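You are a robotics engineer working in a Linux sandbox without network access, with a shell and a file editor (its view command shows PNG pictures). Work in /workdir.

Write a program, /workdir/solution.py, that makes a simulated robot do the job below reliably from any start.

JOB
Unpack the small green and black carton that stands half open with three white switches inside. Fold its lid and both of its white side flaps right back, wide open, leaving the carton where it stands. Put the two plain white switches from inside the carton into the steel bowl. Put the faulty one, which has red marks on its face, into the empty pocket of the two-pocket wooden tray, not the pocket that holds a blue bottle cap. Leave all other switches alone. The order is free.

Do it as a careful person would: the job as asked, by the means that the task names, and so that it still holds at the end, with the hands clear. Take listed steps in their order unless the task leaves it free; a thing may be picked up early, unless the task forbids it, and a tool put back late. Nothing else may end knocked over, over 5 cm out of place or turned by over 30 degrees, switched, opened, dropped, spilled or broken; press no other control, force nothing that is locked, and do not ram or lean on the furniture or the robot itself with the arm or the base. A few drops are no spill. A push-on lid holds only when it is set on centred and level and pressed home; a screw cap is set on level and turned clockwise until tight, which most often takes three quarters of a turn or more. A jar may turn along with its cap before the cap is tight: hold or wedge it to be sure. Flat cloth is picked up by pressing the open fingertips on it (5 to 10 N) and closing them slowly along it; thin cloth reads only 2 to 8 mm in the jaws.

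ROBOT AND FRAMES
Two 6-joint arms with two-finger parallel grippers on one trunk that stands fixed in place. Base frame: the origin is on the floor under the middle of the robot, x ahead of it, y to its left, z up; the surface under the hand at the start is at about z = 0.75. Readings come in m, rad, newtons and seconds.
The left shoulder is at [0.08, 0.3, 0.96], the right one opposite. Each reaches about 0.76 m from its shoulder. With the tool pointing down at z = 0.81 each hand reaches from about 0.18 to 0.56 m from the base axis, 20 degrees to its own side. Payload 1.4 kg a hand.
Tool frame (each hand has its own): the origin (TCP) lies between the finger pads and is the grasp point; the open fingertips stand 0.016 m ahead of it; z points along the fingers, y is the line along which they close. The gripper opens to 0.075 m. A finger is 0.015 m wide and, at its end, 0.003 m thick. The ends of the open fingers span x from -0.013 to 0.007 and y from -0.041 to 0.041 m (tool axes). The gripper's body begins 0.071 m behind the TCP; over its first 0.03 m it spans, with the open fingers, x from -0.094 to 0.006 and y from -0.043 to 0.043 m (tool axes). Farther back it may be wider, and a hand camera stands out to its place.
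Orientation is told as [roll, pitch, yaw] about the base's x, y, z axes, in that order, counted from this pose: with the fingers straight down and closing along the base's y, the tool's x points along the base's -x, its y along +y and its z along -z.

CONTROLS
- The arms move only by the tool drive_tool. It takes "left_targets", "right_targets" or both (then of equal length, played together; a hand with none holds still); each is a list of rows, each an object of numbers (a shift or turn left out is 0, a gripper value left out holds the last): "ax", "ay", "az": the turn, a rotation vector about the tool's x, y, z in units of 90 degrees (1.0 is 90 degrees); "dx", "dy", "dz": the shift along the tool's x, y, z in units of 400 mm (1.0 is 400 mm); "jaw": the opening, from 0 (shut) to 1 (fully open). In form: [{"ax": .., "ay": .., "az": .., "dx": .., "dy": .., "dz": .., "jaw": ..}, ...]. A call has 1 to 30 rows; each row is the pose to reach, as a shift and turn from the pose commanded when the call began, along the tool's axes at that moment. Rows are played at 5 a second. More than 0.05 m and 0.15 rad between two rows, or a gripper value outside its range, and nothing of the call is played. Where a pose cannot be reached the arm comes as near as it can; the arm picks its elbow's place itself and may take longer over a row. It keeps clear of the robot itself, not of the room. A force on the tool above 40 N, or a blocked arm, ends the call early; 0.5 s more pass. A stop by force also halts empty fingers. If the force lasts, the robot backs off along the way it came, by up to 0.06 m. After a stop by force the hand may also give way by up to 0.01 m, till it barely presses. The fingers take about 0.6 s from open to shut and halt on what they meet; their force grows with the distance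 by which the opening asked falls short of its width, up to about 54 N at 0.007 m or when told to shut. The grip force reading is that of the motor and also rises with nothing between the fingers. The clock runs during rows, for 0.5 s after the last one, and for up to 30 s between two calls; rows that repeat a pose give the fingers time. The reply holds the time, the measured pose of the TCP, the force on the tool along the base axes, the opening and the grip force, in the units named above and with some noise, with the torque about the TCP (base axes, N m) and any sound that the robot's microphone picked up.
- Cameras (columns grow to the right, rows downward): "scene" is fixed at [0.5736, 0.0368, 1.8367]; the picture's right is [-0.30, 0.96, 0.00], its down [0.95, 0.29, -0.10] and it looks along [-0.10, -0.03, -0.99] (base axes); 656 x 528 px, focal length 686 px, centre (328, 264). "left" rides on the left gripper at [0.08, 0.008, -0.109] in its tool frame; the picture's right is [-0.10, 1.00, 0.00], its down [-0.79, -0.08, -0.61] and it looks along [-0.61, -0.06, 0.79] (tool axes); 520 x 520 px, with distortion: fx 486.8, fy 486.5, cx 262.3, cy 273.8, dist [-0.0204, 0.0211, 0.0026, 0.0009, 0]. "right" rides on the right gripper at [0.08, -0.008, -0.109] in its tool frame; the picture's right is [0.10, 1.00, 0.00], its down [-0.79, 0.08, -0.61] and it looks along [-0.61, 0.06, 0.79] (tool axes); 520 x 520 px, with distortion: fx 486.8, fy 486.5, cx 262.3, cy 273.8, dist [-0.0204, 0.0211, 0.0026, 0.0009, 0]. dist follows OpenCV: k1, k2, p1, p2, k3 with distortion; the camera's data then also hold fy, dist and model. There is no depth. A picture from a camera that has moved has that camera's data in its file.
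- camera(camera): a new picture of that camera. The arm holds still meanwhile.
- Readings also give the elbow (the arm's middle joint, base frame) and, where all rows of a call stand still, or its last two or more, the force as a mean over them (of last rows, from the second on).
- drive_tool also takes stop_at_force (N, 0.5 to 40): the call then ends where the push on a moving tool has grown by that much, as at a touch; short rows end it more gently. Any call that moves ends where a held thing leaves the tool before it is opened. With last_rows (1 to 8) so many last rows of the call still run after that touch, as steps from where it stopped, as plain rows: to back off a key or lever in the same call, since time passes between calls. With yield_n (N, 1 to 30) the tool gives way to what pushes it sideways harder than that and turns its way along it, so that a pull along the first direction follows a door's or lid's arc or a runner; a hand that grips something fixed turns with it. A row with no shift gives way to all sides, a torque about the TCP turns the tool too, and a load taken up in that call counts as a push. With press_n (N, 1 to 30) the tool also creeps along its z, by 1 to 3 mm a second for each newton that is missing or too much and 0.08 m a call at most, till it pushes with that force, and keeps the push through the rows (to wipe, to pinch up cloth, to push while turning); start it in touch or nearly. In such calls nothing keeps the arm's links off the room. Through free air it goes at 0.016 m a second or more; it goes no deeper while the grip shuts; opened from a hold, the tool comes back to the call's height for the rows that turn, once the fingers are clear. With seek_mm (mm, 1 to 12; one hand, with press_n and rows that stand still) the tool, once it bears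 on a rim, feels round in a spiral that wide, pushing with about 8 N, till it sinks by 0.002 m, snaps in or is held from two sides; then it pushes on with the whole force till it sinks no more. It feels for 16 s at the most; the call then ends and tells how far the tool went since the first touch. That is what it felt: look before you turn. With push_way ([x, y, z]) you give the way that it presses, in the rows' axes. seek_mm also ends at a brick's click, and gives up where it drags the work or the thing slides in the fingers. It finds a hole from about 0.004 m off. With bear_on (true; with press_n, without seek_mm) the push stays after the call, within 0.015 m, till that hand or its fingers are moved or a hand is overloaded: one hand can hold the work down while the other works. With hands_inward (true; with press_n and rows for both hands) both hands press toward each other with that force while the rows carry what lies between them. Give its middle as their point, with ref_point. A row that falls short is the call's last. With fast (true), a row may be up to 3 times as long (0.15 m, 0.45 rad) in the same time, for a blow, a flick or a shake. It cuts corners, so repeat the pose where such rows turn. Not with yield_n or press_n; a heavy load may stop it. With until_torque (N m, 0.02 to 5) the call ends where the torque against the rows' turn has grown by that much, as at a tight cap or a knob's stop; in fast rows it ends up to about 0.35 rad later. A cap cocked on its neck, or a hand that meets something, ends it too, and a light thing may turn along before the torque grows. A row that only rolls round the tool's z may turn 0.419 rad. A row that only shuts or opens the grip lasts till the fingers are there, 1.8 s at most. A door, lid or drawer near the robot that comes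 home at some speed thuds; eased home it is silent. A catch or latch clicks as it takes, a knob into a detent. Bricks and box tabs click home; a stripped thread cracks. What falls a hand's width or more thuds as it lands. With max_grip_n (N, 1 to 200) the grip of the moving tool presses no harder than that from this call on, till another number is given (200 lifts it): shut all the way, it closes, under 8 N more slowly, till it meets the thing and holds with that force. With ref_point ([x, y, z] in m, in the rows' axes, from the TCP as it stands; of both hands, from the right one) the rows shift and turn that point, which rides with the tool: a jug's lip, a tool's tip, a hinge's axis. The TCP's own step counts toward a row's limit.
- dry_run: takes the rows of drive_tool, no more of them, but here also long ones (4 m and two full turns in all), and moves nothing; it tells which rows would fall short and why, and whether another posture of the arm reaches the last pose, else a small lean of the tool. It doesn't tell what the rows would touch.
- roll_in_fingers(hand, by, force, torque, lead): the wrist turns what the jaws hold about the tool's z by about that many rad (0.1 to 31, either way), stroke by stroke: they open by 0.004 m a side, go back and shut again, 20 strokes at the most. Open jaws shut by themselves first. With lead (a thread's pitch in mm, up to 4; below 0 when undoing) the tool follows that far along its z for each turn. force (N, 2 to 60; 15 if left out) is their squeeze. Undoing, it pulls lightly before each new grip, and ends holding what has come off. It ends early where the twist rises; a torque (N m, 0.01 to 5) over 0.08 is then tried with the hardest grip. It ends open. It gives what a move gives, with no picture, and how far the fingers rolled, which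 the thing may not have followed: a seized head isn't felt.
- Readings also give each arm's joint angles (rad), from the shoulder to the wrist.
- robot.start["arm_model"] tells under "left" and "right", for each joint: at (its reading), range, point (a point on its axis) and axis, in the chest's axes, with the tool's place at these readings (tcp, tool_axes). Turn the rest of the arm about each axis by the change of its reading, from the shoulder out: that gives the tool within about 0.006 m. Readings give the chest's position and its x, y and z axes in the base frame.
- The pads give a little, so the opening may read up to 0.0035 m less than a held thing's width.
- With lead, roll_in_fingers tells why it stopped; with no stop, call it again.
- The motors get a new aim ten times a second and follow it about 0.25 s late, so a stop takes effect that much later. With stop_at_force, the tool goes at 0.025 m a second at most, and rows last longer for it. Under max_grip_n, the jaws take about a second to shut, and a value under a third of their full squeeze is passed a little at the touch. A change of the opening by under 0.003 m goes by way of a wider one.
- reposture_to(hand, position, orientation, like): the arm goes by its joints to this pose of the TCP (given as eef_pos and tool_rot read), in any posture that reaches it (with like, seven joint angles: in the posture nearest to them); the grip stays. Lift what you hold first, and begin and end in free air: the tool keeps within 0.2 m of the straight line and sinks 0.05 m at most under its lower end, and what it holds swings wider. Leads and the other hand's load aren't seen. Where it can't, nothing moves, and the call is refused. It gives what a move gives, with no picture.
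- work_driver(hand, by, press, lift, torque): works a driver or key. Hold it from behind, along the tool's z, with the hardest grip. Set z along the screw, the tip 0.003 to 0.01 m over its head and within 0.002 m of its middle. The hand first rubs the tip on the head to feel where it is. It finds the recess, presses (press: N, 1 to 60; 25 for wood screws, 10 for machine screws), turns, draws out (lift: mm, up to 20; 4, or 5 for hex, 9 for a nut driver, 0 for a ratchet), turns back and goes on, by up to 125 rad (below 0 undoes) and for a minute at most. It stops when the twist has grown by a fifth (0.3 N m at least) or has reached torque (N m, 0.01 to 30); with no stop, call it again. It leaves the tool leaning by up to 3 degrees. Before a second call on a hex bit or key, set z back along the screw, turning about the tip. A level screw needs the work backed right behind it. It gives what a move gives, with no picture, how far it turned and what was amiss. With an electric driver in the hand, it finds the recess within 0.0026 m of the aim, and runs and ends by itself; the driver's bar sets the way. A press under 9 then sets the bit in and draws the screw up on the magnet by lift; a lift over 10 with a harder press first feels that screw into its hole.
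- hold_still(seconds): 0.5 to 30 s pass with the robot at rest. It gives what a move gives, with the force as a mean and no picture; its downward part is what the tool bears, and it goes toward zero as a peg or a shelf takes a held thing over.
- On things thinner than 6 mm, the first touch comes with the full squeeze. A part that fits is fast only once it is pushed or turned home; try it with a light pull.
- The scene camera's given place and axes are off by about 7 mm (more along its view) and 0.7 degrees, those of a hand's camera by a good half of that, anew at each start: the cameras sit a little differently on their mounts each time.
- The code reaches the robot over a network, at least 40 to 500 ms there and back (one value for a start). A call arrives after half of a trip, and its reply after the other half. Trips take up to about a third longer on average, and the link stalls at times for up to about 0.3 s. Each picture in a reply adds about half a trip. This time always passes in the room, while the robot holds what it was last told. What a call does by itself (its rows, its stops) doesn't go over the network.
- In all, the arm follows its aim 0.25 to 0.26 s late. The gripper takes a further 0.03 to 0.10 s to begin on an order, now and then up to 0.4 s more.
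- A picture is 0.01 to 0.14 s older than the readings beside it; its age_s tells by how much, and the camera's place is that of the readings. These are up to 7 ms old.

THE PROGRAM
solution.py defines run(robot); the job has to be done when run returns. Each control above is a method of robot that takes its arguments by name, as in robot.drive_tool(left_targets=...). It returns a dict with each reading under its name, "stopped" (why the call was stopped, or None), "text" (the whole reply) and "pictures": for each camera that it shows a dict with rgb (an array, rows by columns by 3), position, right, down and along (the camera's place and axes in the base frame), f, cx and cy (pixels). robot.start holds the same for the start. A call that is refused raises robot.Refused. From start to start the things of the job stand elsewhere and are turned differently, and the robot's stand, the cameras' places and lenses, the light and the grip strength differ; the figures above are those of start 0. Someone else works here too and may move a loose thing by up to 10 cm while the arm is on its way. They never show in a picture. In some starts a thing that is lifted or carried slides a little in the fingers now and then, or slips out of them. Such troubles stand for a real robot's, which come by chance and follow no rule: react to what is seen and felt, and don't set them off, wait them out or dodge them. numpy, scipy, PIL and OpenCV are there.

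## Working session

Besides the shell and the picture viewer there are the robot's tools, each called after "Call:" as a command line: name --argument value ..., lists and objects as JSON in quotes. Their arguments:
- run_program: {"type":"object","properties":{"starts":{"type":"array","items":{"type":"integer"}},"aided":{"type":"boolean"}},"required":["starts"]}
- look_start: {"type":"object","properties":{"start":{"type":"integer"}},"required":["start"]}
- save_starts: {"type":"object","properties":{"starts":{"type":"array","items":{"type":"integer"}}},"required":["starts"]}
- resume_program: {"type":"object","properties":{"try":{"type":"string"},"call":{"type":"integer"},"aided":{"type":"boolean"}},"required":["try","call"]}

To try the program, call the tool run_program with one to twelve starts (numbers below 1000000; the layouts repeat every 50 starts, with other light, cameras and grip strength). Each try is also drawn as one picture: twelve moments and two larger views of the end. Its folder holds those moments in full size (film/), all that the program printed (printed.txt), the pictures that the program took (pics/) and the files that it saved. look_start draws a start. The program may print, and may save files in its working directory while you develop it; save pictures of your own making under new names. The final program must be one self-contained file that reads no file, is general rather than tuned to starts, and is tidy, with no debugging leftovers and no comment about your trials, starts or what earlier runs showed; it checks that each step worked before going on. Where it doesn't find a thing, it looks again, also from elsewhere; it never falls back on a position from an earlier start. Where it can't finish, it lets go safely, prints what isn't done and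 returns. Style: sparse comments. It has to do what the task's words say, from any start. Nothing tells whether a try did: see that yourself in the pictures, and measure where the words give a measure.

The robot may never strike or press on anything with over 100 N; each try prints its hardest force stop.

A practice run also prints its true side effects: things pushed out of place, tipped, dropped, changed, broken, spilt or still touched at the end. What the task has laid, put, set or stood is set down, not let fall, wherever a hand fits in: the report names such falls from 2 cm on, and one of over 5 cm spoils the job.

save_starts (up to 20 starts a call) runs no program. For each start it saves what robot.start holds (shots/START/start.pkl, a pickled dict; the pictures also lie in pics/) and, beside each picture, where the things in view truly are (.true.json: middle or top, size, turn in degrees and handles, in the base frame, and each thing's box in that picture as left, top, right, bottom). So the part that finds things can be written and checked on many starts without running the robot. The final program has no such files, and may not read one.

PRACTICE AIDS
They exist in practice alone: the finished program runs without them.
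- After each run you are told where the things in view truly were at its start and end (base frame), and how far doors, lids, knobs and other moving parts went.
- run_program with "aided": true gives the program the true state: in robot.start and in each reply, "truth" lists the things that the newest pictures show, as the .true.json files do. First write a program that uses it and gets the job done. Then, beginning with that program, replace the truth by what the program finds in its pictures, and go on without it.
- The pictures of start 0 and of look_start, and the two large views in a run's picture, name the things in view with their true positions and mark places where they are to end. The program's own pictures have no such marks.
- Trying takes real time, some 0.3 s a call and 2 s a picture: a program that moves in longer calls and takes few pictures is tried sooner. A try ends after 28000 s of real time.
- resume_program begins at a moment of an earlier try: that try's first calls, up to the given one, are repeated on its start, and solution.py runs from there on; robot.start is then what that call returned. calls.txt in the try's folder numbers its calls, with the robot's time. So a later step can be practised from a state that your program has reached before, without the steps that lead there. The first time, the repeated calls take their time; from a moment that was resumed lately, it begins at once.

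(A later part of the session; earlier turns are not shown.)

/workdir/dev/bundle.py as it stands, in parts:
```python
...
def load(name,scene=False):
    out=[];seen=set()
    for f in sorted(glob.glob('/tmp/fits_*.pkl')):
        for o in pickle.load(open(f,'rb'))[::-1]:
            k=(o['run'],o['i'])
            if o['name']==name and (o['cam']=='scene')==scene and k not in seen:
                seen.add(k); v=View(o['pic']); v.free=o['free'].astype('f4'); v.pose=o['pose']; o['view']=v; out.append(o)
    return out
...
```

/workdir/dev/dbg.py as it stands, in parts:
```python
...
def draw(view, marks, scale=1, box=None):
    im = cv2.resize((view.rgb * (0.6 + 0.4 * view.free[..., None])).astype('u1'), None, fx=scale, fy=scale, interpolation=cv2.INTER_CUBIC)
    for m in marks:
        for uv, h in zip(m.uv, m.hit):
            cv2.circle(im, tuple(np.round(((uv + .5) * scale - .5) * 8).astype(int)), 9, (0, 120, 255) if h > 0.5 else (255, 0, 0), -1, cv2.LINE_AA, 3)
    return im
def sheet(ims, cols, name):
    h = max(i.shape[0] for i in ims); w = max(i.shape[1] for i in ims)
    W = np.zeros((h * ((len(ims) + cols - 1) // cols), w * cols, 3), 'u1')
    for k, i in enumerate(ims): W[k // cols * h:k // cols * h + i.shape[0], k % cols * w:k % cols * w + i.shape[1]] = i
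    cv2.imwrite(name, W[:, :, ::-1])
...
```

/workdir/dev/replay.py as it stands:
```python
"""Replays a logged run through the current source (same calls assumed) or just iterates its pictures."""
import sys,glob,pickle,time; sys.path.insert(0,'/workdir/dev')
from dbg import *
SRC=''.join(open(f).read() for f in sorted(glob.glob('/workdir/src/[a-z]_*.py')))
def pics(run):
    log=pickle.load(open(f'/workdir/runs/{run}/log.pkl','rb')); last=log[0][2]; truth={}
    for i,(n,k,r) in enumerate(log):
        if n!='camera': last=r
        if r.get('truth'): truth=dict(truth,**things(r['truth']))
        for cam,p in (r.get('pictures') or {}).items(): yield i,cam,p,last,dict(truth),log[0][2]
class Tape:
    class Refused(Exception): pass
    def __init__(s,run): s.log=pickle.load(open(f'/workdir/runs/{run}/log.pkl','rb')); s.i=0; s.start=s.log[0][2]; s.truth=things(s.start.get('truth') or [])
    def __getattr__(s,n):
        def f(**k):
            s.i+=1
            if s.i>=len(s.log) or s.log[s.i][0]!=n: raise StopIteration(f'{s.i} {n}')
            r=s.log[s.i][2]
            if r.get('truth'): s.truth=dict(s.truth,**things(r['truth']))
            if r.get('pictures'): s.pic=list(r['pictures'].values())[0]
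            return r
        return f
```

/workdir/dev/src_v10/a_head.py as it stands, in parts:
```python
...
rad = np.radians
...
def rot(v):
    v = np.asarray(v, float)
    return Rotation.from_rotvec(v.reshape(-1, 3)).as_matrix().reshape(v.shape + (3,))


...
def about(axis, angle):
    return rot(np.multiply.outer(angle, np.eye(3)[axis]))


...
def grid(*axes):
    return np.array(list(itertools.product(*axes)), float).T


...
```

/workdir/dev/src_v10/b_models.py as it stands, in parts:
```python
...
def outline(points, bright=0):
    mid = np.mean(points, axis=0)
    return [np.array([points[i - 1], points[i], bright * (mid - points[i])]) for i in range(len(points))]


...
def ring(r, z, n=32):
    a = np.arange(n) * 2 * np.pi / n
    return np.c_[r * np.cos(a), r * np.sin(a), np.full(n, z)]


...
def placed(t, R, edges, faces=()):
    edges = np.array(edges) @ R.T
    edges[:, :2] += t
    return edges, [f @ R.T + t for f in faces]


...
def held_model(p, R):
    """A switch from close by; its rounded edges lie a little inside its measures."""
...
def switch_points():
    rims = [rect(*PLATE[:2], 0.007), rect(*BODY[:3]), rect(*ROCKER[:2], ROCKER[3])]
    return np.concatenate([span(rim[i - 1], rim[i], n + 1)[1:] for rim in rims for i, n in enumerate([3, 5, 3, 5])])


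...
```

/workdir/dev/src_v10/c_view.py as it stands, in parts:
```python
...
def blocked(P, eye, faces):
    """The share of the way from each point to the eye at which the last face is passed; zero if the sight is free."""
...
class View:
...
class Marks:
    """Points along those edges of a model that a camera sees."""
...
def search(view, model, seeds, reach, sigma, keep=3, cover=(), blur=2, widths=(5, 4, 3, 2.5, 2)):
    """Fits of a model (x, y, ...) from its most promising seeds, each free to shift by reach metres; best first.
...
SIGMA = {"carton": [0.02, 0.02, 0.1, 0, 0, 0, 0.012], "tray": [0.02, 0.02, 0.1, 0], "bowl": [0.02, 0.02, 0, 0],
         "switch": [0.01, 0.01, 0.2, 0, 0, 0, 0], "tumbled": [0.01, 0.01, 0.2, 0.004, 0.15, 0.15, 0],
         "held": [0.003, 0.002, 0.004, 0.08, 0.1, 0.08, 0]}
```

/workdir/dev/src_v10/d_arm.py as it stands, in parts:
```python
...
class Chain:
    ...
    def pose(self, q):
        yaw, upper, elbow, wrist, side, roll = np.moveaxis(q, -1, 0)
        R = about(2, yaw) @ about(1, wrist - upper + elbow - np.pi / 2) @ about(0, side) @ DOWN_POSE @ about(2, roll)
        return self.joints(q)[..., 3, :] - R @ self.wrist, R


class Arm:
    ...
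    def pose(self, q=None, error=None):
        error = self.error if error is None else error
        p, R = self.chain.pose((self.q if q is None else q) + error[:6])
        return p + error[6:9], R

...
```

View /workdir/view/m558b.png

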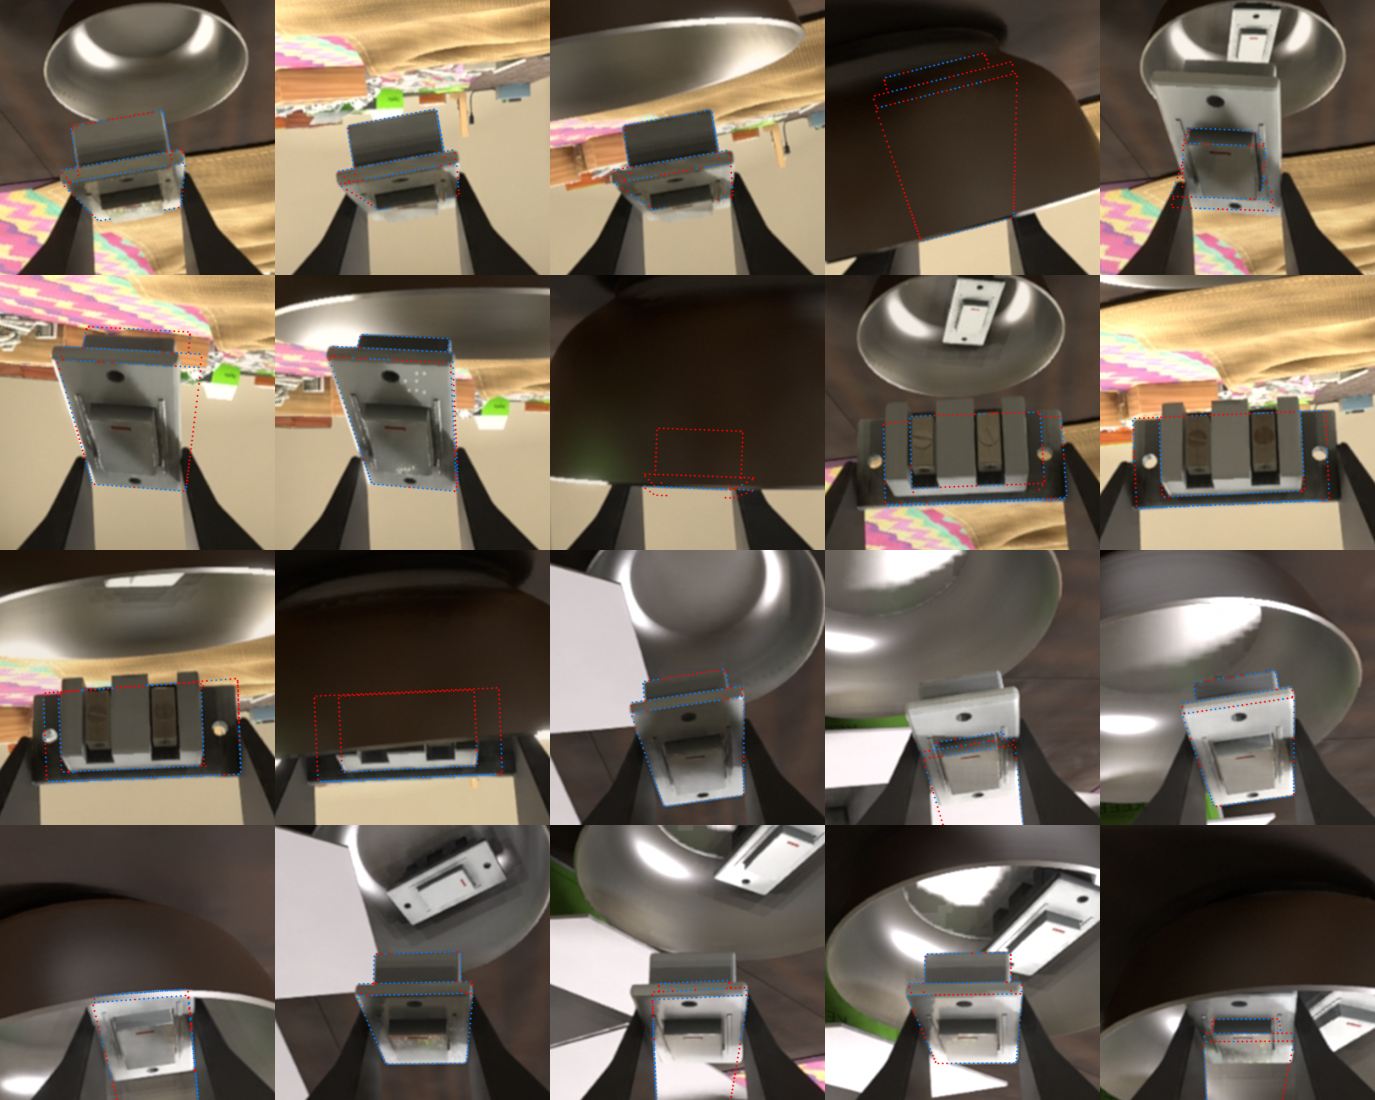

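```bash
cd /workdir; cat > dev/t41.py <<'E'
"""Wide in-hand fit with seeds that pivot about the fingertips."""
import sys,glob; sys.path.insert(0,'dev')
from t35 import *
def fits(d):
    v=View(d['pic']); v.pose=d['mount']; out=[]
    model=lambda x: held_model(x[:3],d['R']@rot(x[3:])@d['rest'])
    pivot=np.array([0,0,.011])
    for mode,(slides,pitches,yaws) in enumerate((([0],[0],[0]),(np.linspace(-.03,.03,13),range(-20,21,10),[-5,5]),(np.linspace(-.03,.03,13),range(-40,41,10),[0]))):
        turns=rad(grid([-10,0,10],pitches,yaws).T)
        if mode<2: seeds=[np.r_[d['p']+s*d['R'][:,0],t] for s in slides for t in turns]
        else: seeds=[np.r_[pivot+about(1,t[1])@(d['p']+s*d['R'][:,0]-pivot),t] for s in slides for t in turns]
        out.append(search(v,model,seeds,.005,SIGMA['held'],keep=40,blur=3,widths=[10,8,6,4,3,2.5])[0])
    return v,out
if __name__=='__main__':
    ims=[]
    for f in sys.argv[1:]:
        for d in pickle.load(open(f,'rb')):
            if d['arm']!='left': continue
            v,(a,b,c)=fits(d)
            print(f[-12:-4],d['i'],f'near {a.score:.2f} wide {b.score:.2f} pivot {c.score:.2f} n {len(c.marks.uv)}',((c.x[:3]-d['p'])@d['R']*1e3).round(1),np.degrees(c.x[3:]).round(1),(d['p']*1e3).round(1))
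            ims.append(cv2.resize(draw(v,[c.marks],2)[100:600,280:780],None,fx=.55,fy=.55,interpolation=cv2.INTER_AREA))
    sheet(ims,6,'view/m558c.png')
E
python dev/t41.py holds/039_start558.pkl
```

```text
start558 78 near 0.73 wide 0.72 pivot 0.58 n 107 [29.1  0.6 -0.1] [-4.7 12.9 -0.2] [14.1  0.  12.3]
start558 80 near 0.76 wide 0.76 pivot 0.77 n 126 [ 5.7 -0.5 -1.4] [-5.1  2.9  1.5] [14.1  0.  12.3]
start558 82 near 0.73 wide 0.75 pivot 0.73 n 126 [ 0.7  0.3 -0.2] [ 0.9 -0.2  0.7] [11.4 -0.5 17. ]
start558 84 near 0.21 wide 0.34 pivot 0.51 n 275 [-17.   -0.2  37.8] [-5.4 42.6  1. ] [11.4 -0.5 17. ]
start558 104 near 0.47 wide 0.56 pivot 0.77 n 199 [ 1.9  1.5 -7.9] [ 10.1 -25.7   1.6] [14.5 -0.   8.2]
start558 106 near 0.48 wide 0.61 pivot 0.68 n 193 [ 4.8  1.7 -9.7] [ 11.3 -24.9   2.8] [14.5 -0.   8.2]
start558 108 near 0.33 wide 0.72 pivot 0.71 n 192 [ 5.4  1.6 -9.8] [ 11.1 -25.    2.9] [14.5 -0.   8.2]
start558 110 near 0.25 wide 0.31 pivot 0.53 n 266 [-11.8   2.7  32.1] [-4.5 41.  -2.2] [14.5 -0.   8.2]
start558 136 near 0.46 wide 0.68 pivot 0.62 n 223 [22.8 -7.2 -6.6] [ 1.9  9.5 -1.4] [7.9 0.  9.8]
start558 138 near 0.50 wide 0.74 pivot 0.71 n 241 [ 9.6  0.3 -3.4] [ 2.1 17.2  6.5] [7.9 0.  9.8]
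start558 140 near 0.52 wide 0.68 pivot 0.68 n 278 [ 7.4  0.6 -3. ] [ 2.1 17.8  8. ] [7.9 0.  9.8]
start558 142 near 0.31 wide 0.48 pivot 0.48 n 242 [26.9 -6.7 -6.3] [ 2.  17.7 -1.2] [7.9 0.  9.8]
```

View /workdir/view/m558c.png

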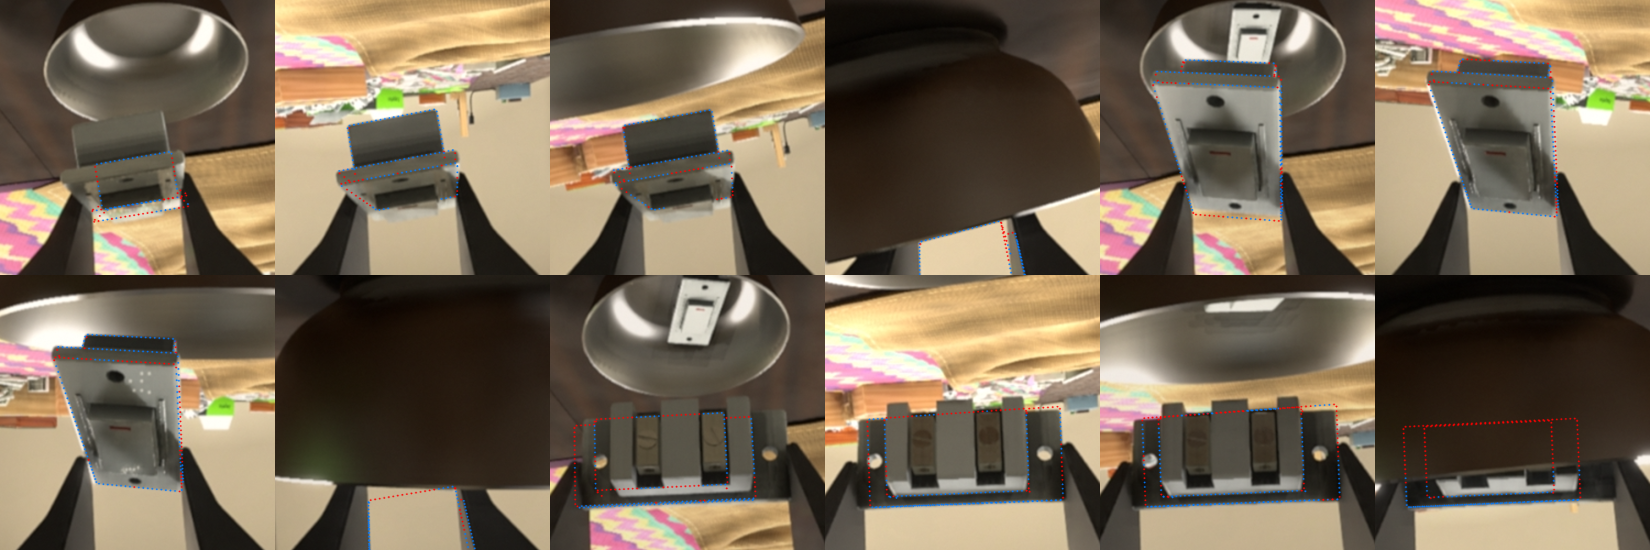

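```bash
cd /workdir; ls holds | wc -l; ls holds | tr '\n' ' '; cat > dev/t42.py <<'E'
"""Wide fits (old and pivot seeds) wherever the near fit is not accepted."""
import sys,glob; sys.path.insert(0,'dev')
from t35 import *
cv2.setNumThreads(1)
pivot=np.array([0,0,.011]); out=[]
for f in sys.argv[2:]:
    for d in pickle.load(open(f,'rb')):
        v=View(d['pic']); v.pose=d['mount']
        if 'cover' in d:
            p,R=d['pose']
            if blocked(p+[R@d['p']],p+R@v.pose[0],d['cover']).any(): continue
        model=lambda x: held_model(x[:3],d['R']@rot(x[3:])@d['rest'])
        def go(slides,pitches,yaws,piv):
            turns=rad(grid([-10,0,10],pitches,yaws).T)
            seeds=[np.r_[pivot+about(1,t[1]*piv)@(d['p']+s*d['R'][:,0]-pivot),t] for s in slides for t in turns]
            fit=search(v,model,seeds,.005,SIGMA['held'],keep=40,blur=3,widths=[10,8,6,4,3,2.5])[0]
            return [fit.score,len(fit.marks.uv),*((fit.x[:3]-d['p'])@d['R']*1e3),*np.degrees(fit.x[3:])]
        a=go([0],[0],[0],0)
        if a[0]>.75: out.append((f,d['i'],a,None,None)); continue
        S=np.linspace(-.03,.03,13)
        out.append((f,d['i'],a,go(S,range(-20,21,10),[-5,5],0),go(S,range(-30,31,10),[-5,5],1)))
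    pickle.dump(out,open(sys.argv[1],'wb'))
E
F=(holds/*.pkl); A=(); B=(); for i in "${!F[@]}"; do if (( i%2 )); then A+=(${F[$i]}); else B+=(${F[$i]}); fi; done
export OMP_NUM_THREADS=1 OPENBLAS_NUM_THREADS=1; python dev/t42.py /tmp/a.pkl "${A[@]}" & python dev/t42.py /tmp/b.pkl "${B[@]}"; wait; echo done
```

```text
39
034_start433.pkl 034_start434.pkl 034_start435.pkl 034_start436.pkl 034_start437.pkl 034_start438.pkl 034_start440.pkl 034_start441.pkl 034_start442.pkl 034_start445.pkl 034_start446.pkl 034_start447.pkl 035_start448.pkl 035_start449.pkl 035_start452.pkl 035_start453.pkl 035_start456.pkl 035_start458.pkl 035_start459.pkl 035_start463.pkl 035_start471.pkl 035_start473.pkl 035_start479.pkl 035_start489.pkl 037_start503.pkl 037_start523.pkl 037_start539.pkl 038_start513.pkl 038_start523.pkl 039_start552.pkl 039_start553.pkl 039_start556.pkl 039_start558.pkl 039_start563.pkl 039_start571.pkl 039_start573.pkl 039_start579.pkl 039_start589.pkl 039_start591.pkl done
```

```bash
cd /workdir; python - <<'E'
import pickle, numpy as np
np.set_printoptions(suppress=True,linewidth=220,precision=1)
O=pickle.load(open('/tmp/a.pkl','rb'))+pickle.load(open('/tmp/b.pkl','rb'))
print(len(O), sum(o[3] is None for o in O))
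for f,i,a,b,c in sorted(O):
    if b is None: continue
    far=lambda x: np.abs(x[2:5]).max()>6 or abs(x[6])>7
    if (far(b) and b[0]>.66) or (far(c) and c[0]>.66):
        print(f[6:-4],i,f'near {a[0]:.2f} | old {b[0]:.2f} n{b[1]}',np.array(b[2:]),f'| piv {c[0]:.2f} n{c[1]}',np.array(c[2:]))
E
```

```text
421 269
034_start436 81 near 0.59 | old 0.66 n145 [  8.9   0.1  -1.8  -0.  -10.1   0.9] | piv 0.65 n145 [  8.6   0.   -1.7  -0.5 -10.    0.6]
034_start437 109 near 0.50 | old 0.58 n146 [ 37.    3.9   5.7  -1.7 -22.8   8.2] | piv 0.72 n166 [ 22.1   3.7   9.9   2.5 -32.2  10. ]
034_start445 101 near 0.63 | old 0.67 n124 [ 0.6  0.1 -2.   3.3  1.1 -3.2] | piv 0.66 n150 [ 26.4   1.5  17.3   6.  -25.9   4.4]
035_start452 109 near 0.49 | old 0.56 n124 [17.8  3.   4.1  5.1 12.1  2.2] | piv 0.71 n154 [ 26.4  -2.3   9.9  -7.2 -32.5  -8. ]
035_start458 77 near 0.72 | old 0.74 n127 [ 1.2  0.8 -1.  -2.9  2.8  2.3] | piv 0.68 n150 [ 32.8   4.8  18.2  -2.6 -26.5   7.1]
035_start458 105 near 0.69 | old 0.72 n132 [ 2.2 -3.2 -7.4  8.7  2.7 -6.4] | piv 0.72 n132 [ 2.2 -3.2 -7.4  8.7  2.7 -6.4]
035_start458 107 near 0.66 | old 0.69 n132 [ 2.2 -3.  -7.6  8.8  2.7 -5.9] | piv 0.69 n132 [ 2.2 -3.  -7.6  8.8  2.7 -5.9]
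035_start459 82 near 0.52 | old 0.64 n171 [ 12.3   0.9   6.6   9.  -26.8   2.6] | piv 0.67 n172 [ 10.4   0.9   7.3  10.4 -25.8   3.8]
035_start479 130 near 0.64 | old 0.73 n177 [-6.4 -0.7 -4.3  0.4  8.   1.6] | piv 0.68 n145 [-5.7 -0.7 -0.1  0.4 -0.4  1.8]
037_start503 105 near 0.55 | old 0.60 n116 [24.6  3.5  3.4  2.2 10.4  4.9] | piv 0.73 n167 [ 29.6  -2.7   8.6  -5.1 -30.2  -7.7]
037_start523 104 near 0.64 | old 0.67 n125 [ 23.1  -1.6 -10.2  11.2   0.6  -2.5] | piv 0.66 n165 [ 3.  -0.7 -4.9 12.   3.8  3.4]
037_start539 81 near 0.39 | old 0.66 n175 [ 23.1   0.5   3.1   3.7 -20.7   0.3] | piv 0.68 n183 [ 16.2   0.4   7.4   3.1 -20.7   0.6]
038_start513 54 near 0.69 | old 0.80 n193 [-22.4  -0.2  -0.9   0.3  -0.8   0.3] | piv 0.80 n193 [-22.5  -0.3  -0.9   0.   -0.8   0.2]
038_start513 106 near 0.57 | old 0.80 n175 [-20.2   1.7  -0.2   3.8  -0.2  -1.5] | piv 0.79 n175 [-20.2   1.7  -0.2   3.6  -0.2  -1.5]
038_start513 108 near 0.62 | old 0.70 n201 [ 10.   -0.4   0.9   1.3 -12.5   1.8] | piv 0.70 n201 [ 10.   -0.4   0.9   1.2 -12.5   1.8]
038_start523 51 near 0.66 | old 0.86 n187 [-24.   -1.7  -0.6  -2.3  -0.5  -0. ] | piv 0.85 n187 [-23.8  -1.6  -0.6  -2.2  -0.6   0.1]
038_start523 77 near 0.63 | old 0.75 n131 [20.  -2.6 -3.2 -5.2  1.9 -4.3] | piv 0.75 n131 [20.  -2.6 -3.2 -5.2  1.9 -4.3]
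038_start523 79 near 0.52 | old 0.75 n149 [14.6 -0.7  0.1 -3.8 -0.9 -0.6] | piv 0.75 n149 [14.6 -0.7  0.1 -3.8 -0.9 -0.6]
038_start523 85 near 0.57 | old 0.69 n149 [17.2 -0.7 -0.3 -4.5 -1.6 -0.8] | piv 0.69 n149 [17.2 -0.7 -0.3 -4.5 -1.6 -0.8]
038_start523 87 near 0.59 | old 0.70 n130 [21.1 -2.7 -3.8 -5.3  2.3 -4.7] | piv 0.68 n131 [19.3 -2.2 -3.  -5.5  1.8 -5.1]
038_start523 89 near 0.53 | old 0.71 n138 [18.8 -0.2 -2.6 -2.8  1.3  3.3] | piv 0.71 n138 [18.8 -0.2 -2.6 -2.8  1.3  3.3]
038_start523 116 near 0.48 | old 0.70 n167 [-24.2  -0.8  -2.   11.1  -2.   -0.4] | piv 0.70 n167 [-24.2  -0.8  -2.   11.1  -2.   -0.4]
039_start552 109 near 0.52 | old 0.70 n153 [ 32.9  -3.7   4.8  -5.7 -23.9  -7.9] | piv 0.69 n162 [ 24.7  -2.1   8.4  -5.8 -24.6  -8. ]
039_start558 104 near 0.47 | old 0.56 n124 [24.8 -3.4 -7.2  6.7 17.9 -5.9] | piv 0.76 n199 [  1.8   1.5  -7.9  10.1 -25.7   1.6]
039_start558 106 near 0.48 | old 0.61 n181 [-10.2   3.5  -6.    8.9 -19.9  -1.2] | piv 0.67 n193 [  4.8   1.7  -9.7  11.3 -24.9   2.9]
039_start558 108 near 0.33 | old 0.72 n192 [  5.7   1.5  -9.9  11.  -25.2   2.9] | piv 0.67 n193 [  4.9   1.6  -9.7  11.4 -24.8   2.9]
039_start558 136 near 0.46 | old 0.68 n223 [23.3  4.8 -6.2  2.1  9.6 -5.4] | piv 0.66 n223 [23.4  4.7 -6.2  2.1  9.6 -5.4]
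039_start558 138 near 0.50 | old 0.74 n240 [11.3 -0.6 -3.7  2.  17.3 -4.1] | piv 0.73 n240 [11.1 -0.6 -3.6  2.  17.3 -4.1]
039_start558 140 near 0.52 | old 0.68 n300 [ 7.   0.6 -2.9  2.2 17.9  8.8] | piv 0.67 n272 [ 9.4  0.5 -3.3  2.  17.9  7.1]
039_start563 104 near 0.64 | old 0.69 n142 [ 21.3  -1.9   1.   -4.5 -19.9  -4.6] | piv 0.67 n170 [ 0.7  0.1 -0.4  0.6  0.1  0.4]
039_start571 87 near 0.46 | old 0.70 n157 [ 30.1   1.1   0.4   4.7 -20.7   2.5] | piv 0.68 n171 [ 18.7   0.9   7.7   4.3 -21.    2.7]
039_start589 85 near 0.46 | old 0.68 n164 [ 23.1   1.5   2.6   8.  -21.    2.3] | piv 0.68 n155 [ 15.8   0.9   7.1   7.9 -20.9   2.3]
039_start589 111 near 0.45 | old 0.53 n118 [ 37.9  -2.6   7.9  -3.2 -16.9  -6. ] | piv 0.69 n167 [ 21.3  -1.6   6.5  -9.4 -29.2  -6.1]
039_start591 82 near 0.53 | old 0.66 n150 [ 13.7   0.    3.1   6.7 -20.8  -2.4] | piv 0.68 n151 [ 13.2   0.1   3.4   7.  -20.6  -2.1]
039_start591 104 near 0.74 | old 0.68 n155 [ 4.7  0.6  2.4  0.9 -9.1  1. ] | piv 0.64 n149 [ 5.2  0.   2.2  0.2 -9.2 -0.5]
039_start591 108 near 0.54 | old 0.61 n137 [ 7.6  1.   1.6 -1.8 21.5 -6.5] | piv 0.74 n176 [ 20.   -1.6   6.5 -13.2 -30.2  -6.8]
```

```bash
cd /workdir; cat > dev/t43.py <<'E'
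"""Held model with screw holes: near and pivot fits."""
import sys,glob; sys.path.insert(0,'dev')
from t35 import *
cv2.setNumThreads(1)
pivot=np.array([0,0,.011])
def holed(p,R,r=.0019,x=.024,n=12):
    e,f=held_model(p,R)
    holes=[h for s in (-1,1) for h in outline(ring(r,.0084,n)+(s*x,0,0),-1)]
    return np.r_[e,placed(p,R,holes)[0]],f
if __name__=='__main__':
    ims=[]
    for f in sys.argv[1:]:
        for d in pickle.load(open(f,'rb'))[::2]:
            v=View(d['pic']); v.pose=d['mount']
            model=lambda x: held_model(x[:3],d['R']@rot(x[3:])@d['rest'])
            seeds=[np.r_[d['p'],t] for t in rad(grid([-10,0,10],[0],[0]).T)]
            fit=search(v,model,seeds,.005,SIGMA['held'],keep=40,blur=3,widths=[10,8,6,4,3,2.5])[0]
            if fit.score<.75: continue
            m=Marks(v,holed(fit.x[:3],d['R']@rot(fit.x[3:])@d['rest']),spacing=4)
            ims.append(draw(v,[m],3)[300:750,560:1010])
    sheet(ims[:12],4,'view/holes.png')
E
python dev/t43.py holds/039_start571.pkl holds/039_start573.pkl holds/039_start552.pkl holds/039_start591.pkl
```

```text
(no output)
```

View /workdir/view/holes.png

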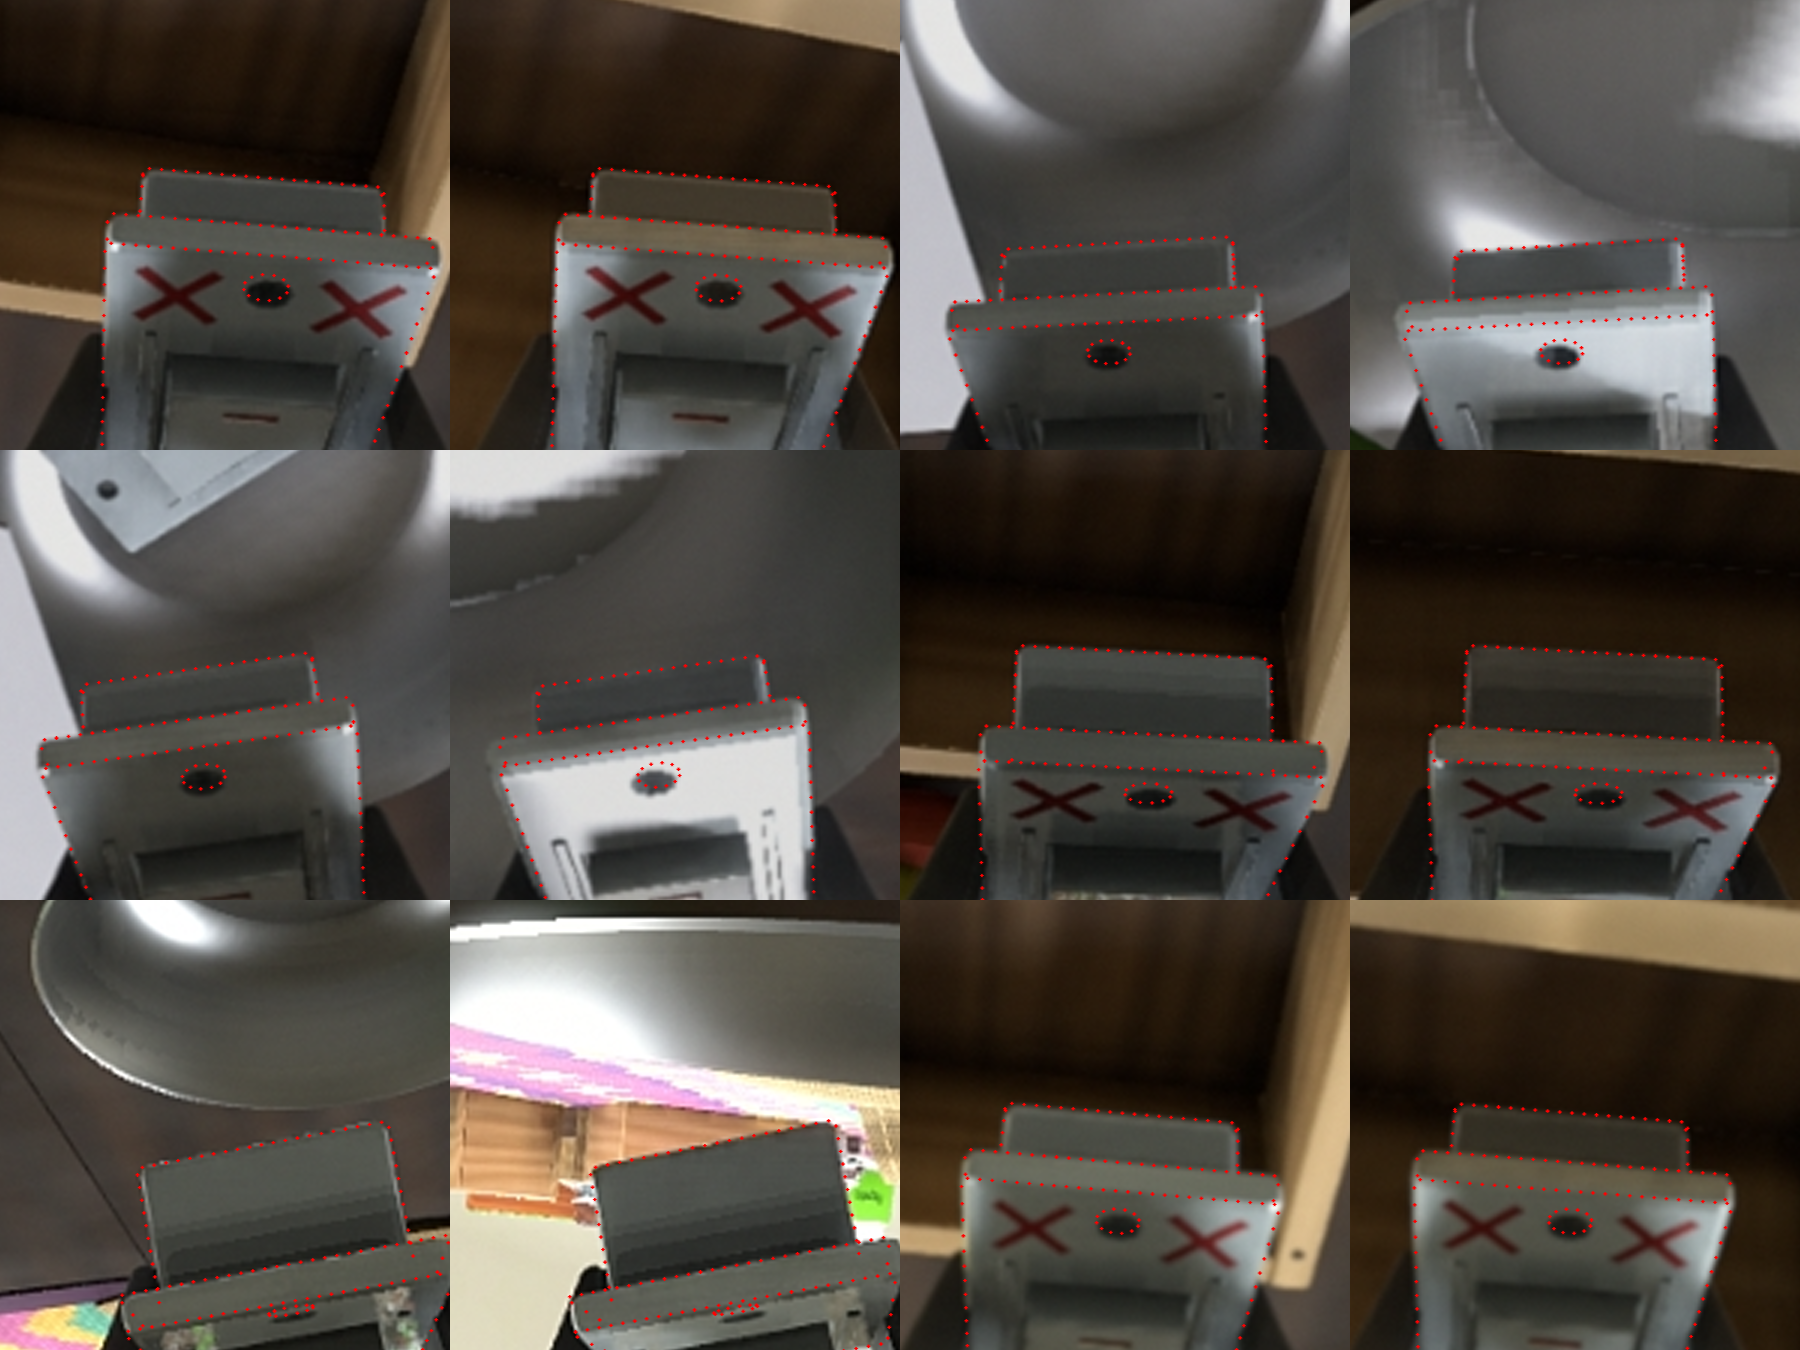

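```bash
cd /workdir; cat > dev/t44.py <<'E'
"""Near and pivot fits with the holed model on all holds."""
import sys,glob; sys.path.insert(0,'dev')
from t35 import *
cv2.setNumThreads(1)
pivot=np.array([0,0,.011]); out=[]
HOLES=[h for s in (-1,1) for h in outline(ring(.002,.0087,12)+(s*.0239,0,0),-1)]
def holed(p,R):
    e,f=held_model(p,R)
    return np.r_[e,placed(p,R,HOLES)[0]],f
for f in sys.argv[2:]:
    for d in pickle.load(open(f,'rb')):
        v=View(d['pic']); v.pose=d['mount']
        if 'cover' in d:
            p,R=d['pose']
            if blocked(p+[R@d['p']],p+R@v.pose[0],d['cover']).any(): continue
        model=lambda x: holed(x[:3],d['R']@rot(x[3:])@d['rest'])
        def go(slides,pitches,yaws,piv):
            turns=rad(grid([-10,0,10],pitches,yaws).T)
            seeds=[np.r_[pivot+about(1,t[1]*piv)@(d['p']+s*d['R'][:,0]-pivot),t] for s in slides for t in turns]
            fit=search(v,model,seeds,.005,SIGMA['held'],keep=40,blur=3,widths=[10,8,6,4,3,2.5])[0]
            return [fit.score,len(fit.marks.uv),*((fit.x[:3]-d['p'])@d['R']*1e3),*np.degrees(fit.x[3:])]
        a=go([0],[0],[0],0)
        if a[0]>.75: out.append((f,d['i'],a,None)); continue
        out.append((f,d['i'],a,go(np.linspace(-.03,.03,13),range(-30,31,10),[-5,5],1)))
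    pickle.dump(out,open(sys.argv[1],'wb'))
E
F=(holds/*.pkl); A=(); B=(); for i in "${!F[@]}"; do if (( i%2 )); then A+=(${F[$i]}); else B+=(${F[$i]}); fi; done
export OMP_NUM_THREADS=1 OPENBLAS_NUM_THREADS=1; python dev/t44.py /tmp/a2.pkl "${A[@]}" & python dev/t44.py /tmp/b2.pkl "${B[@]}"; wait
python - <<'E'
import pickle, numpy as np
np.set_printoptions(suppress=True,linewidth=220,precision=1)
O=pickle.load(open('/tmp/a2.pkl','rb'))+pickle.load(open('/tmp/b2.pkl','rb'))
print(len(O), sum(o[3] is None for o in O))
far=lambda x: np.abs(x[2:5]).max()>6 or abs(x[6])>7
for f,i,a,c in sorted(O):
    if c is None:
        if far(a): print(f[6:-4],i,f'NEAR {a[0]:.2f}',np.array(a[2:]))
    elif far(c) and c[0]>.62: print(f[6:-4],i,f'near {a[0]:.2f} | piv {c[0]:.2f} n{c[1]}',np.array(c[2:]))
E
```

```text
421 252
034_start434 103 near 0.67 | piv 0.67 n167 [  5.9  -1.9   3.2  -7.2 -10.9  -2.6]
034_start436 81 near 0.62 | piv 0.64 n169 [ 8.2  0.  -1.5 -0.8 -9.8  0.5]
034_start445 78 near 0.63 | piv 0.65 n149 [-10.9  -3.5   2.3  -8.8   1.2  -6.5]
035_start458 105 near 0.66 | piv 0.68 n183 [-9.3 -0.2 -2.  11.2 -3.6  3.5]
035_start458 107 near 0.64 | piv 0.69 n145 [ 1.7 -2.7 -7.3  8.8  2.4 -4.9]
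035_start479 128 near 0.64 | piv 0.64 n131 [ 7.9 -3.  -5.2 -1.6  5.2 -5.1]
037_start503 105 near 0.40 | piv 0.65 n196 [ 25.8  -2.3  10.2  -6.3 -30.2  -8.5]
037_start539 81 near 0.35 | piv 0.63 n208 [ 16.3   0.4   7.4   3.2 -20.7   0.6]
038_start513 54 near 0.47 | piv 0.79 n217 [-22.5  -0.3  -0.9   0.   -0.7   0.2]
038_start513 80 NEAR 0.78 [13.5  0.2  0.9 -2.6  0.2  0.1]
038_start513 106 near 0.44 | piv 0.73 n199 [-20.2   1.6  -0.2   3.5  -0.1  -1.5]
038_start523 51 near 0.61 | piv 0.85 n208 [-24.2  -1.8  -0.5  -2.3  -0.5  -0.3]
038_start523 77 near 0.63 | piv 0.74 n162 [14.5 -0.9 -0.2 -3.8 -0.4 -1.1]
038_start523 79 near 0.67 | piv 0.74 n163 [14.8 -0.7 -0.  -3.8 -0.9 -0.6]
038_start523 85 near 0.59 | piv 0.69 n165 [16.2 -0.6 -0.1 -4.1 -1.3 -0.7]
038_start523 87 near 0.64 | piv 0.72 n163 [14.7 -0.9 -0.1 -3.7 -0.7 -0.6]
038_start523 89 near 0.64 | piv 0.67 n165 [12.3  0.8  0.7 -2.2 -0.8  3.7]
038_start523 116 near 0.46 | piv 0.66 n180 [-24.2  -0.8  -1.9  11.1  -2.   -0.5]
039_start552 109 near 0.41 | piv 0.64 n187 [ 24.9  -2.2   8.3  -5.9 -24.5  -8. ]
039_start558 104 near 0.41 | piv 0.68 n225 [  1.5   1.5  -7.7  10.6 -25.8   1.9]
039_start558 106 near 0.45 | piv 0.66 n217 [  4.3   1.8  -9.5  12.  -24.6   3. ]
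039_start558 108 near 0.33 | piv 0.70 n216 [  5.7   1.5  -9.9  11.1 -25.2   3. ]
039_start558 136 near 0.46 | piv 0.67 n223 [23.9  4.7 -6.3  2.1  9.5 -5.3]
039_start558 138 near 0.50 | piv 0.74 n239 [11.1 -0.6 -3.6  2.  17.3 -4.2]
039_start558 140 near 0.52 | piv 0.68 n276 [ 7.7  0.6 -3.   2.1 17.9  8.3]
039_start571 87 near 0.38 | piv 0.66 n128 [30.1 -4.3 -1.7 -0.5 24.6 -2.3]
039_start591 108 near 0.53 | piv 0.67 n170 [ 18.6   0.3   6.9  -5.2 -29.3   5.2]
```

```bash
cd /workdir; python - <<'E'
import sys; sys.path.insert(0,'dev')
from t35 import *
np.set_printoptions(suppress=True,linewidth=220,precision=1)
O1={(o[0],o[1]):o for o in pickle.load(open('/tmp/a.pkl','rb'))+pickle.load(open('/tmp/b.pkl','rb'))}
O2={(o[0],o[1]):o for o in pickle.load(open('/tmp/a2.pkl','rb'))+pickle.load(open('/tmp/b2.pkl','rb'))}
far=lambda x: np.abs(x[2:5]).max()>6 or abs(x[6])>7
n=0;m=0
for f in sorted(glob.glob('holds/*.pkl')):
    for d in pickle.load(open(f,'rb')):
        k=(f,d['i'])
        if k not in O1: continue
        p,R=d['pose']; P=switch_points()@d['rest'].T@d['R'].T+d['p']
        hid=(blocked(p+P@R.T,p+R@d['mount'][0],d['cover'])>0).mean()
        if hid: m+=1; continue
        n+=1
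        a,b,c=O1[k][2:]; a2,c2=O2[k][2:]
        if (c and far(c) and c[0]>.58) or (c2 and far(c2) and c2[0]>.58):
            print(f[6:-4],d['i'],f'plain near {a[0]:.2f}',c and f'piv {c[0]:.2f} {np.array(c[2:])}',f'| holes near {a2[0]:.2f}',c2 and f'piv {c2[0]:.2f} {np.array(c2[2:])}')
print(n,m)
E
```

```text
034_start434 103 plain near 0.67 piv 0.67 [ 5.2 -0.3 -3.4 -4.3  2.2  4. ] | holes near 0.67 piv 0.67 [  5.9  -1.9   3.2  -7.2 -10.9  -2.6]
034_start434 105 plain near 0.72 piv 0.65 [ 36.3  -4.4  11.1  -9.1 -18.8  -8.1] | holes near 0.74 piv 0.75 [ 0.3 -1.3  0.2 -6.  -0.8 -0.1]
034_start445 78 plain near 0.65 piv 0.67 [-1.2  0.2 -2.4 -4.6  3.8  1.9] | holes near 0.63 piv 0.65 [-10.9  -3.5   2.3  -8.8   1.2  -6.5]
034_start445 101 plain near 0.63 piv 0.66 [ 26.4   1.5  17.3   6.  -25.9   4.4] | holes near 0.63 piv 0.65 [-1.4  1.5 -1.9  5.3  1.9  1.7]
035_start449 103 plain near 0.76 None | holes near 0.73 piv 0.61 [ 10.8   0.3   1.4   3.4 -11.2  -3.4]
035_start453 102 plain near 0.70 piv 0.63 [ 27.1   2.6  11.5  -2.8 -32.9   6.9] | holes near 0.74 piv 0.58 [  5.8   1.3   1.7   2.6 -11.1   3.2]
035_start456 80 plain near 0.69 piv 0.60 [ 35.4  -3.   16.7  -0.7 -33.2  -7.6] | holes near 0.71 piv 0.67 [-3.1  1.2 -1.4  5.3  1.3  2.3]
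035_start458 77 plain near 0.72 piv 0.68 [ 32.8   4.8  18.2  -2.6 -26.5   7.1] | holes near 0.68 piv 0.70 [ 2.6  0.7 -1.4 -3.2  2.9  2.1]
035_start458 103 plain near 0.61 piv 0.59 [ 24.9   1.7   9.8  11.7 -30.5   4. ] | holes near 0.59 piv 0.69 [-2.4  0.1 -2.9 10.9 -4.5  4.5]
035_start458 105 plain near 0.69 piv 0.72 [ 2.2 -3.2 -7.4  8.7  2.7 -6.4] | holes near 0.66 piv 0.68 [-9.3 -0.2 -2.  11.2 -3.6  3.5]
035_start458 107 plain near 0.66 piv 0.69 [ 2.2 -3.  -7.6  8.8  2.7 -5.9] | holes near 0.64 piv 0.69 [ 1.7 -2.7 -7.3  8.8  2.4 -4.9]
035_start479 128 plain near 0.65 piv 0.65 [ 6.4 -0.7 -4.4 -0.5  3.9  1.8] | holes near 0.64 piv 0.64 [ 7.9 -3.  -5.2 -1.6  5.2 -5.1]
037_start523 102 plain near 0.62 piv 0.60 [31.  -1.1 -2.1 11.8  2.7  4.6] | holes near 0.60 piv 0.64 [-0.5 -0.7 -1.2 12.4 -1.4  4.5]
037_start539 77 plain near 0.72 piv 0.64 [ 26.1   2.    6.8   0.1 -23.    5.8] | holes near 0.75 piv 0.71 [ 1.5 -0.3 -1.4 -2.3 -0.8 -1.3]
037_start539 79 plain near 0.69 piv 0.64 [ 26.5   2.8   6.9   2.  -12.8   5. ] | holes near 0.72 piv 0.72 [-0.1  0.3 -0.1 -1.9 -0.4 -1.1]
037_start539 102 plain near 0.68 piv 0.61 [ 30.4   1.1  10.4   6.4 -23.2   2. ] | holes near 0.64 piv 0.65 [-1.1  1.  -0.2  4.4  0.2 -1.5]
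038_start513 54 plain near 0.69 piv 0.80 [-22.5  -0.3  -0.9   0.   -0.8   0.2] | holes near 0.47 piv 0.79 [-22.5  -0.3  -0.9   0.   -0.7   0.2]
038_start513 106 plain near 0.57 piv 0.79 [-20.2   1.7  -0.2   3.6  -0.2  -1.5] | holes near 0.44 piv 0.73 [-20.2   1.6  -0.2   3.5  -0.1  -1.5]
038_start513 108 plain near 0.62 piv 0.70 [ 10.   -0.4   0.9   1.2 -12.5   1.8] | holes near 0.64 piv 0.63 [-1.8 -0.3  0.8  0.2  0.4  0.5]
038_start523 51 plain near 0.66 piv 0.85 [-23.8  -1.6  -0.6  -2.2  -0.6   0.1] | holes near 0.61 piv 0.85 [-24.2  -1.8  -0.5  -2.3  -0.5  -0.3]
038_start523 77 plain near 0.63 piv 0.75 [20.  -2.6 -3.2 -5.2  1.9 -4.3] | holes near 0.63 piv 0.74 [14.5 -0.9 -0.2 -3.8 -0.4 -1.1]
038_start523 79 plain near 0.52 piv 0.75 [14.6 -0.7  0.1 -3.8 -0.9 -0.6] | holes near 0.67 piv 0.74 [14.8 -0.7 -0.  -3.8 -0.9 -0.6]
038_start523 85 plain near 0.57 piv 0.69 [17.2 -0.7 -0.3 -4.5 -1.6 -0.8] | holes near 0.59 piv 0.69 [16.2 -0.6 -0.1 -4.1 -1.3 -0.7]
038_start523 87 plain near 0.59 piv 0.68 [19.3 -2.2 -3.  -5.5  1.8 -5.1] | holes near 0.64 piv 0.72 [14.7 -0.9 -0.1 -3.7 -0.7 -0.6]
038_start523 89 plain near 0.53 piv 0.71 [18.8 -0.2 -2.6 -2.8  1.3  3.3] | holes near 0.64 piv 0.67 [12.3  0.8  0.7 -2.2 -0.8  3.7]
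038_start523 91 plain near 0.60 piv 0.65 [20.1 -3.1 -8.9 -4.9 20.2 -5.2] | holes near 0.54 piv 0.62 [19.1 -2.7 -8.5 -4.2 20.  -4. ]
038_start523 112 plain near 0.43 piv 0.61 [-23.8  -0.7  -1.2  11.9  -3.4   3.9] | holes near 0.44 piv 0.62 [-24.   -1.2  -1.4  12.5  -3.3   5.5]
038_start523 114 plain near 0.45 piv 0.60 [-26.5  -1.4  -1.   12.   -2.9   4.5] | holes near 0.41 piv 0.60 [-26.5  -1.4  -1.   11.9  -2.9   4.5]
038_start523 116 plain near 0.48 piv 0.70 [-24.2  -0.8  -2.   11.1  -2.   -0.4] | holes near 0.46 piv 0.66 [-24.2  -0.8  -1.9  11.1  -2.   -0.5]
039_start558 78 plain near 0.73 piv 0.59 [29.4 -0.8 -0.1 -5.5 12.8 -4.2] | holes near 0.68 piv 0.70 [ 1.7 -0.7  1.8 -4.7 -0.3  0.2]
039_start558 104 plain near 0.47 piv 0.76 [  1.8   1.5  -7.9  10.1 -25.7   1.6] | holes near 0.41 piv 0.68 [  1.5   1.5  -7.7  10.6 -25.8   1.9]
039_start558 106 plain near 0.48 piv 0.67 [  4.8   1.7  -9.7  11.3 -24.9   2.9] | holes near 0.45 piv 0.66 [  4.3   1.8  -9.5  12.  -24.6   3. ]
039_start558 108 plain near 0.33 piv 0.67 [  4.9   1.6  -9.7  11.4 -24.8   2.9] | holes near 0.33 piv 0.70 [  5.7   1.5  -9.9  11.1 -25.2   3. ]
039_start558 136 plain near 0.46 piv 0.66 [23.4  4.7 -6.2  2.1  9.6 -5.4] | holes near 0.46 piv 0.67 [23.9  4.7 -6.3  2.1  9.5 -5.3]
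039_start558 138 plain near 0.50 piv 0.73 [11.1 -0.6 -3.6  2.  17.3 -4.1] | holes near 0.50 piv 0.74 [11.1 -0.6 -3.6  2.  17.3 -4.2]
039_start558 140 plain near 0.52 piv 0.67 [ 9.4  0.5 -3.3  2.  17.9  7.1] | holes near 0.52 piv 0.68 [ 7.7  0.6 -3.   2.1 17.9  8.3]
039_start589 107 plain near 0.67 piv 0.66 [ 21.5  -1.3   2.9  -4.8 -22.2  -5.3] | holes near 0.69 piv 0.67 [ 1.8 -0.5 -2.1  0.1  2.5 -2.6]
039_start591 52 plain near 0.74 piv 0.63 [ 29.7  -1.1  12.2  -1.5 -29.6  -3.9] | holes near 0.75 piv 0.77 [ 1.4  0.1 -0.3 -0.1 -0.7 -0.3]
039_start591 104 plain near 0.74 piv 0.64 [ 5.2  0.   2.2  0.2 -9.2 -0.5] | holes near 0.73 piv 0.73 [-1.2  0.4  0.   0.3 -0.1  0.9]
382 39
```

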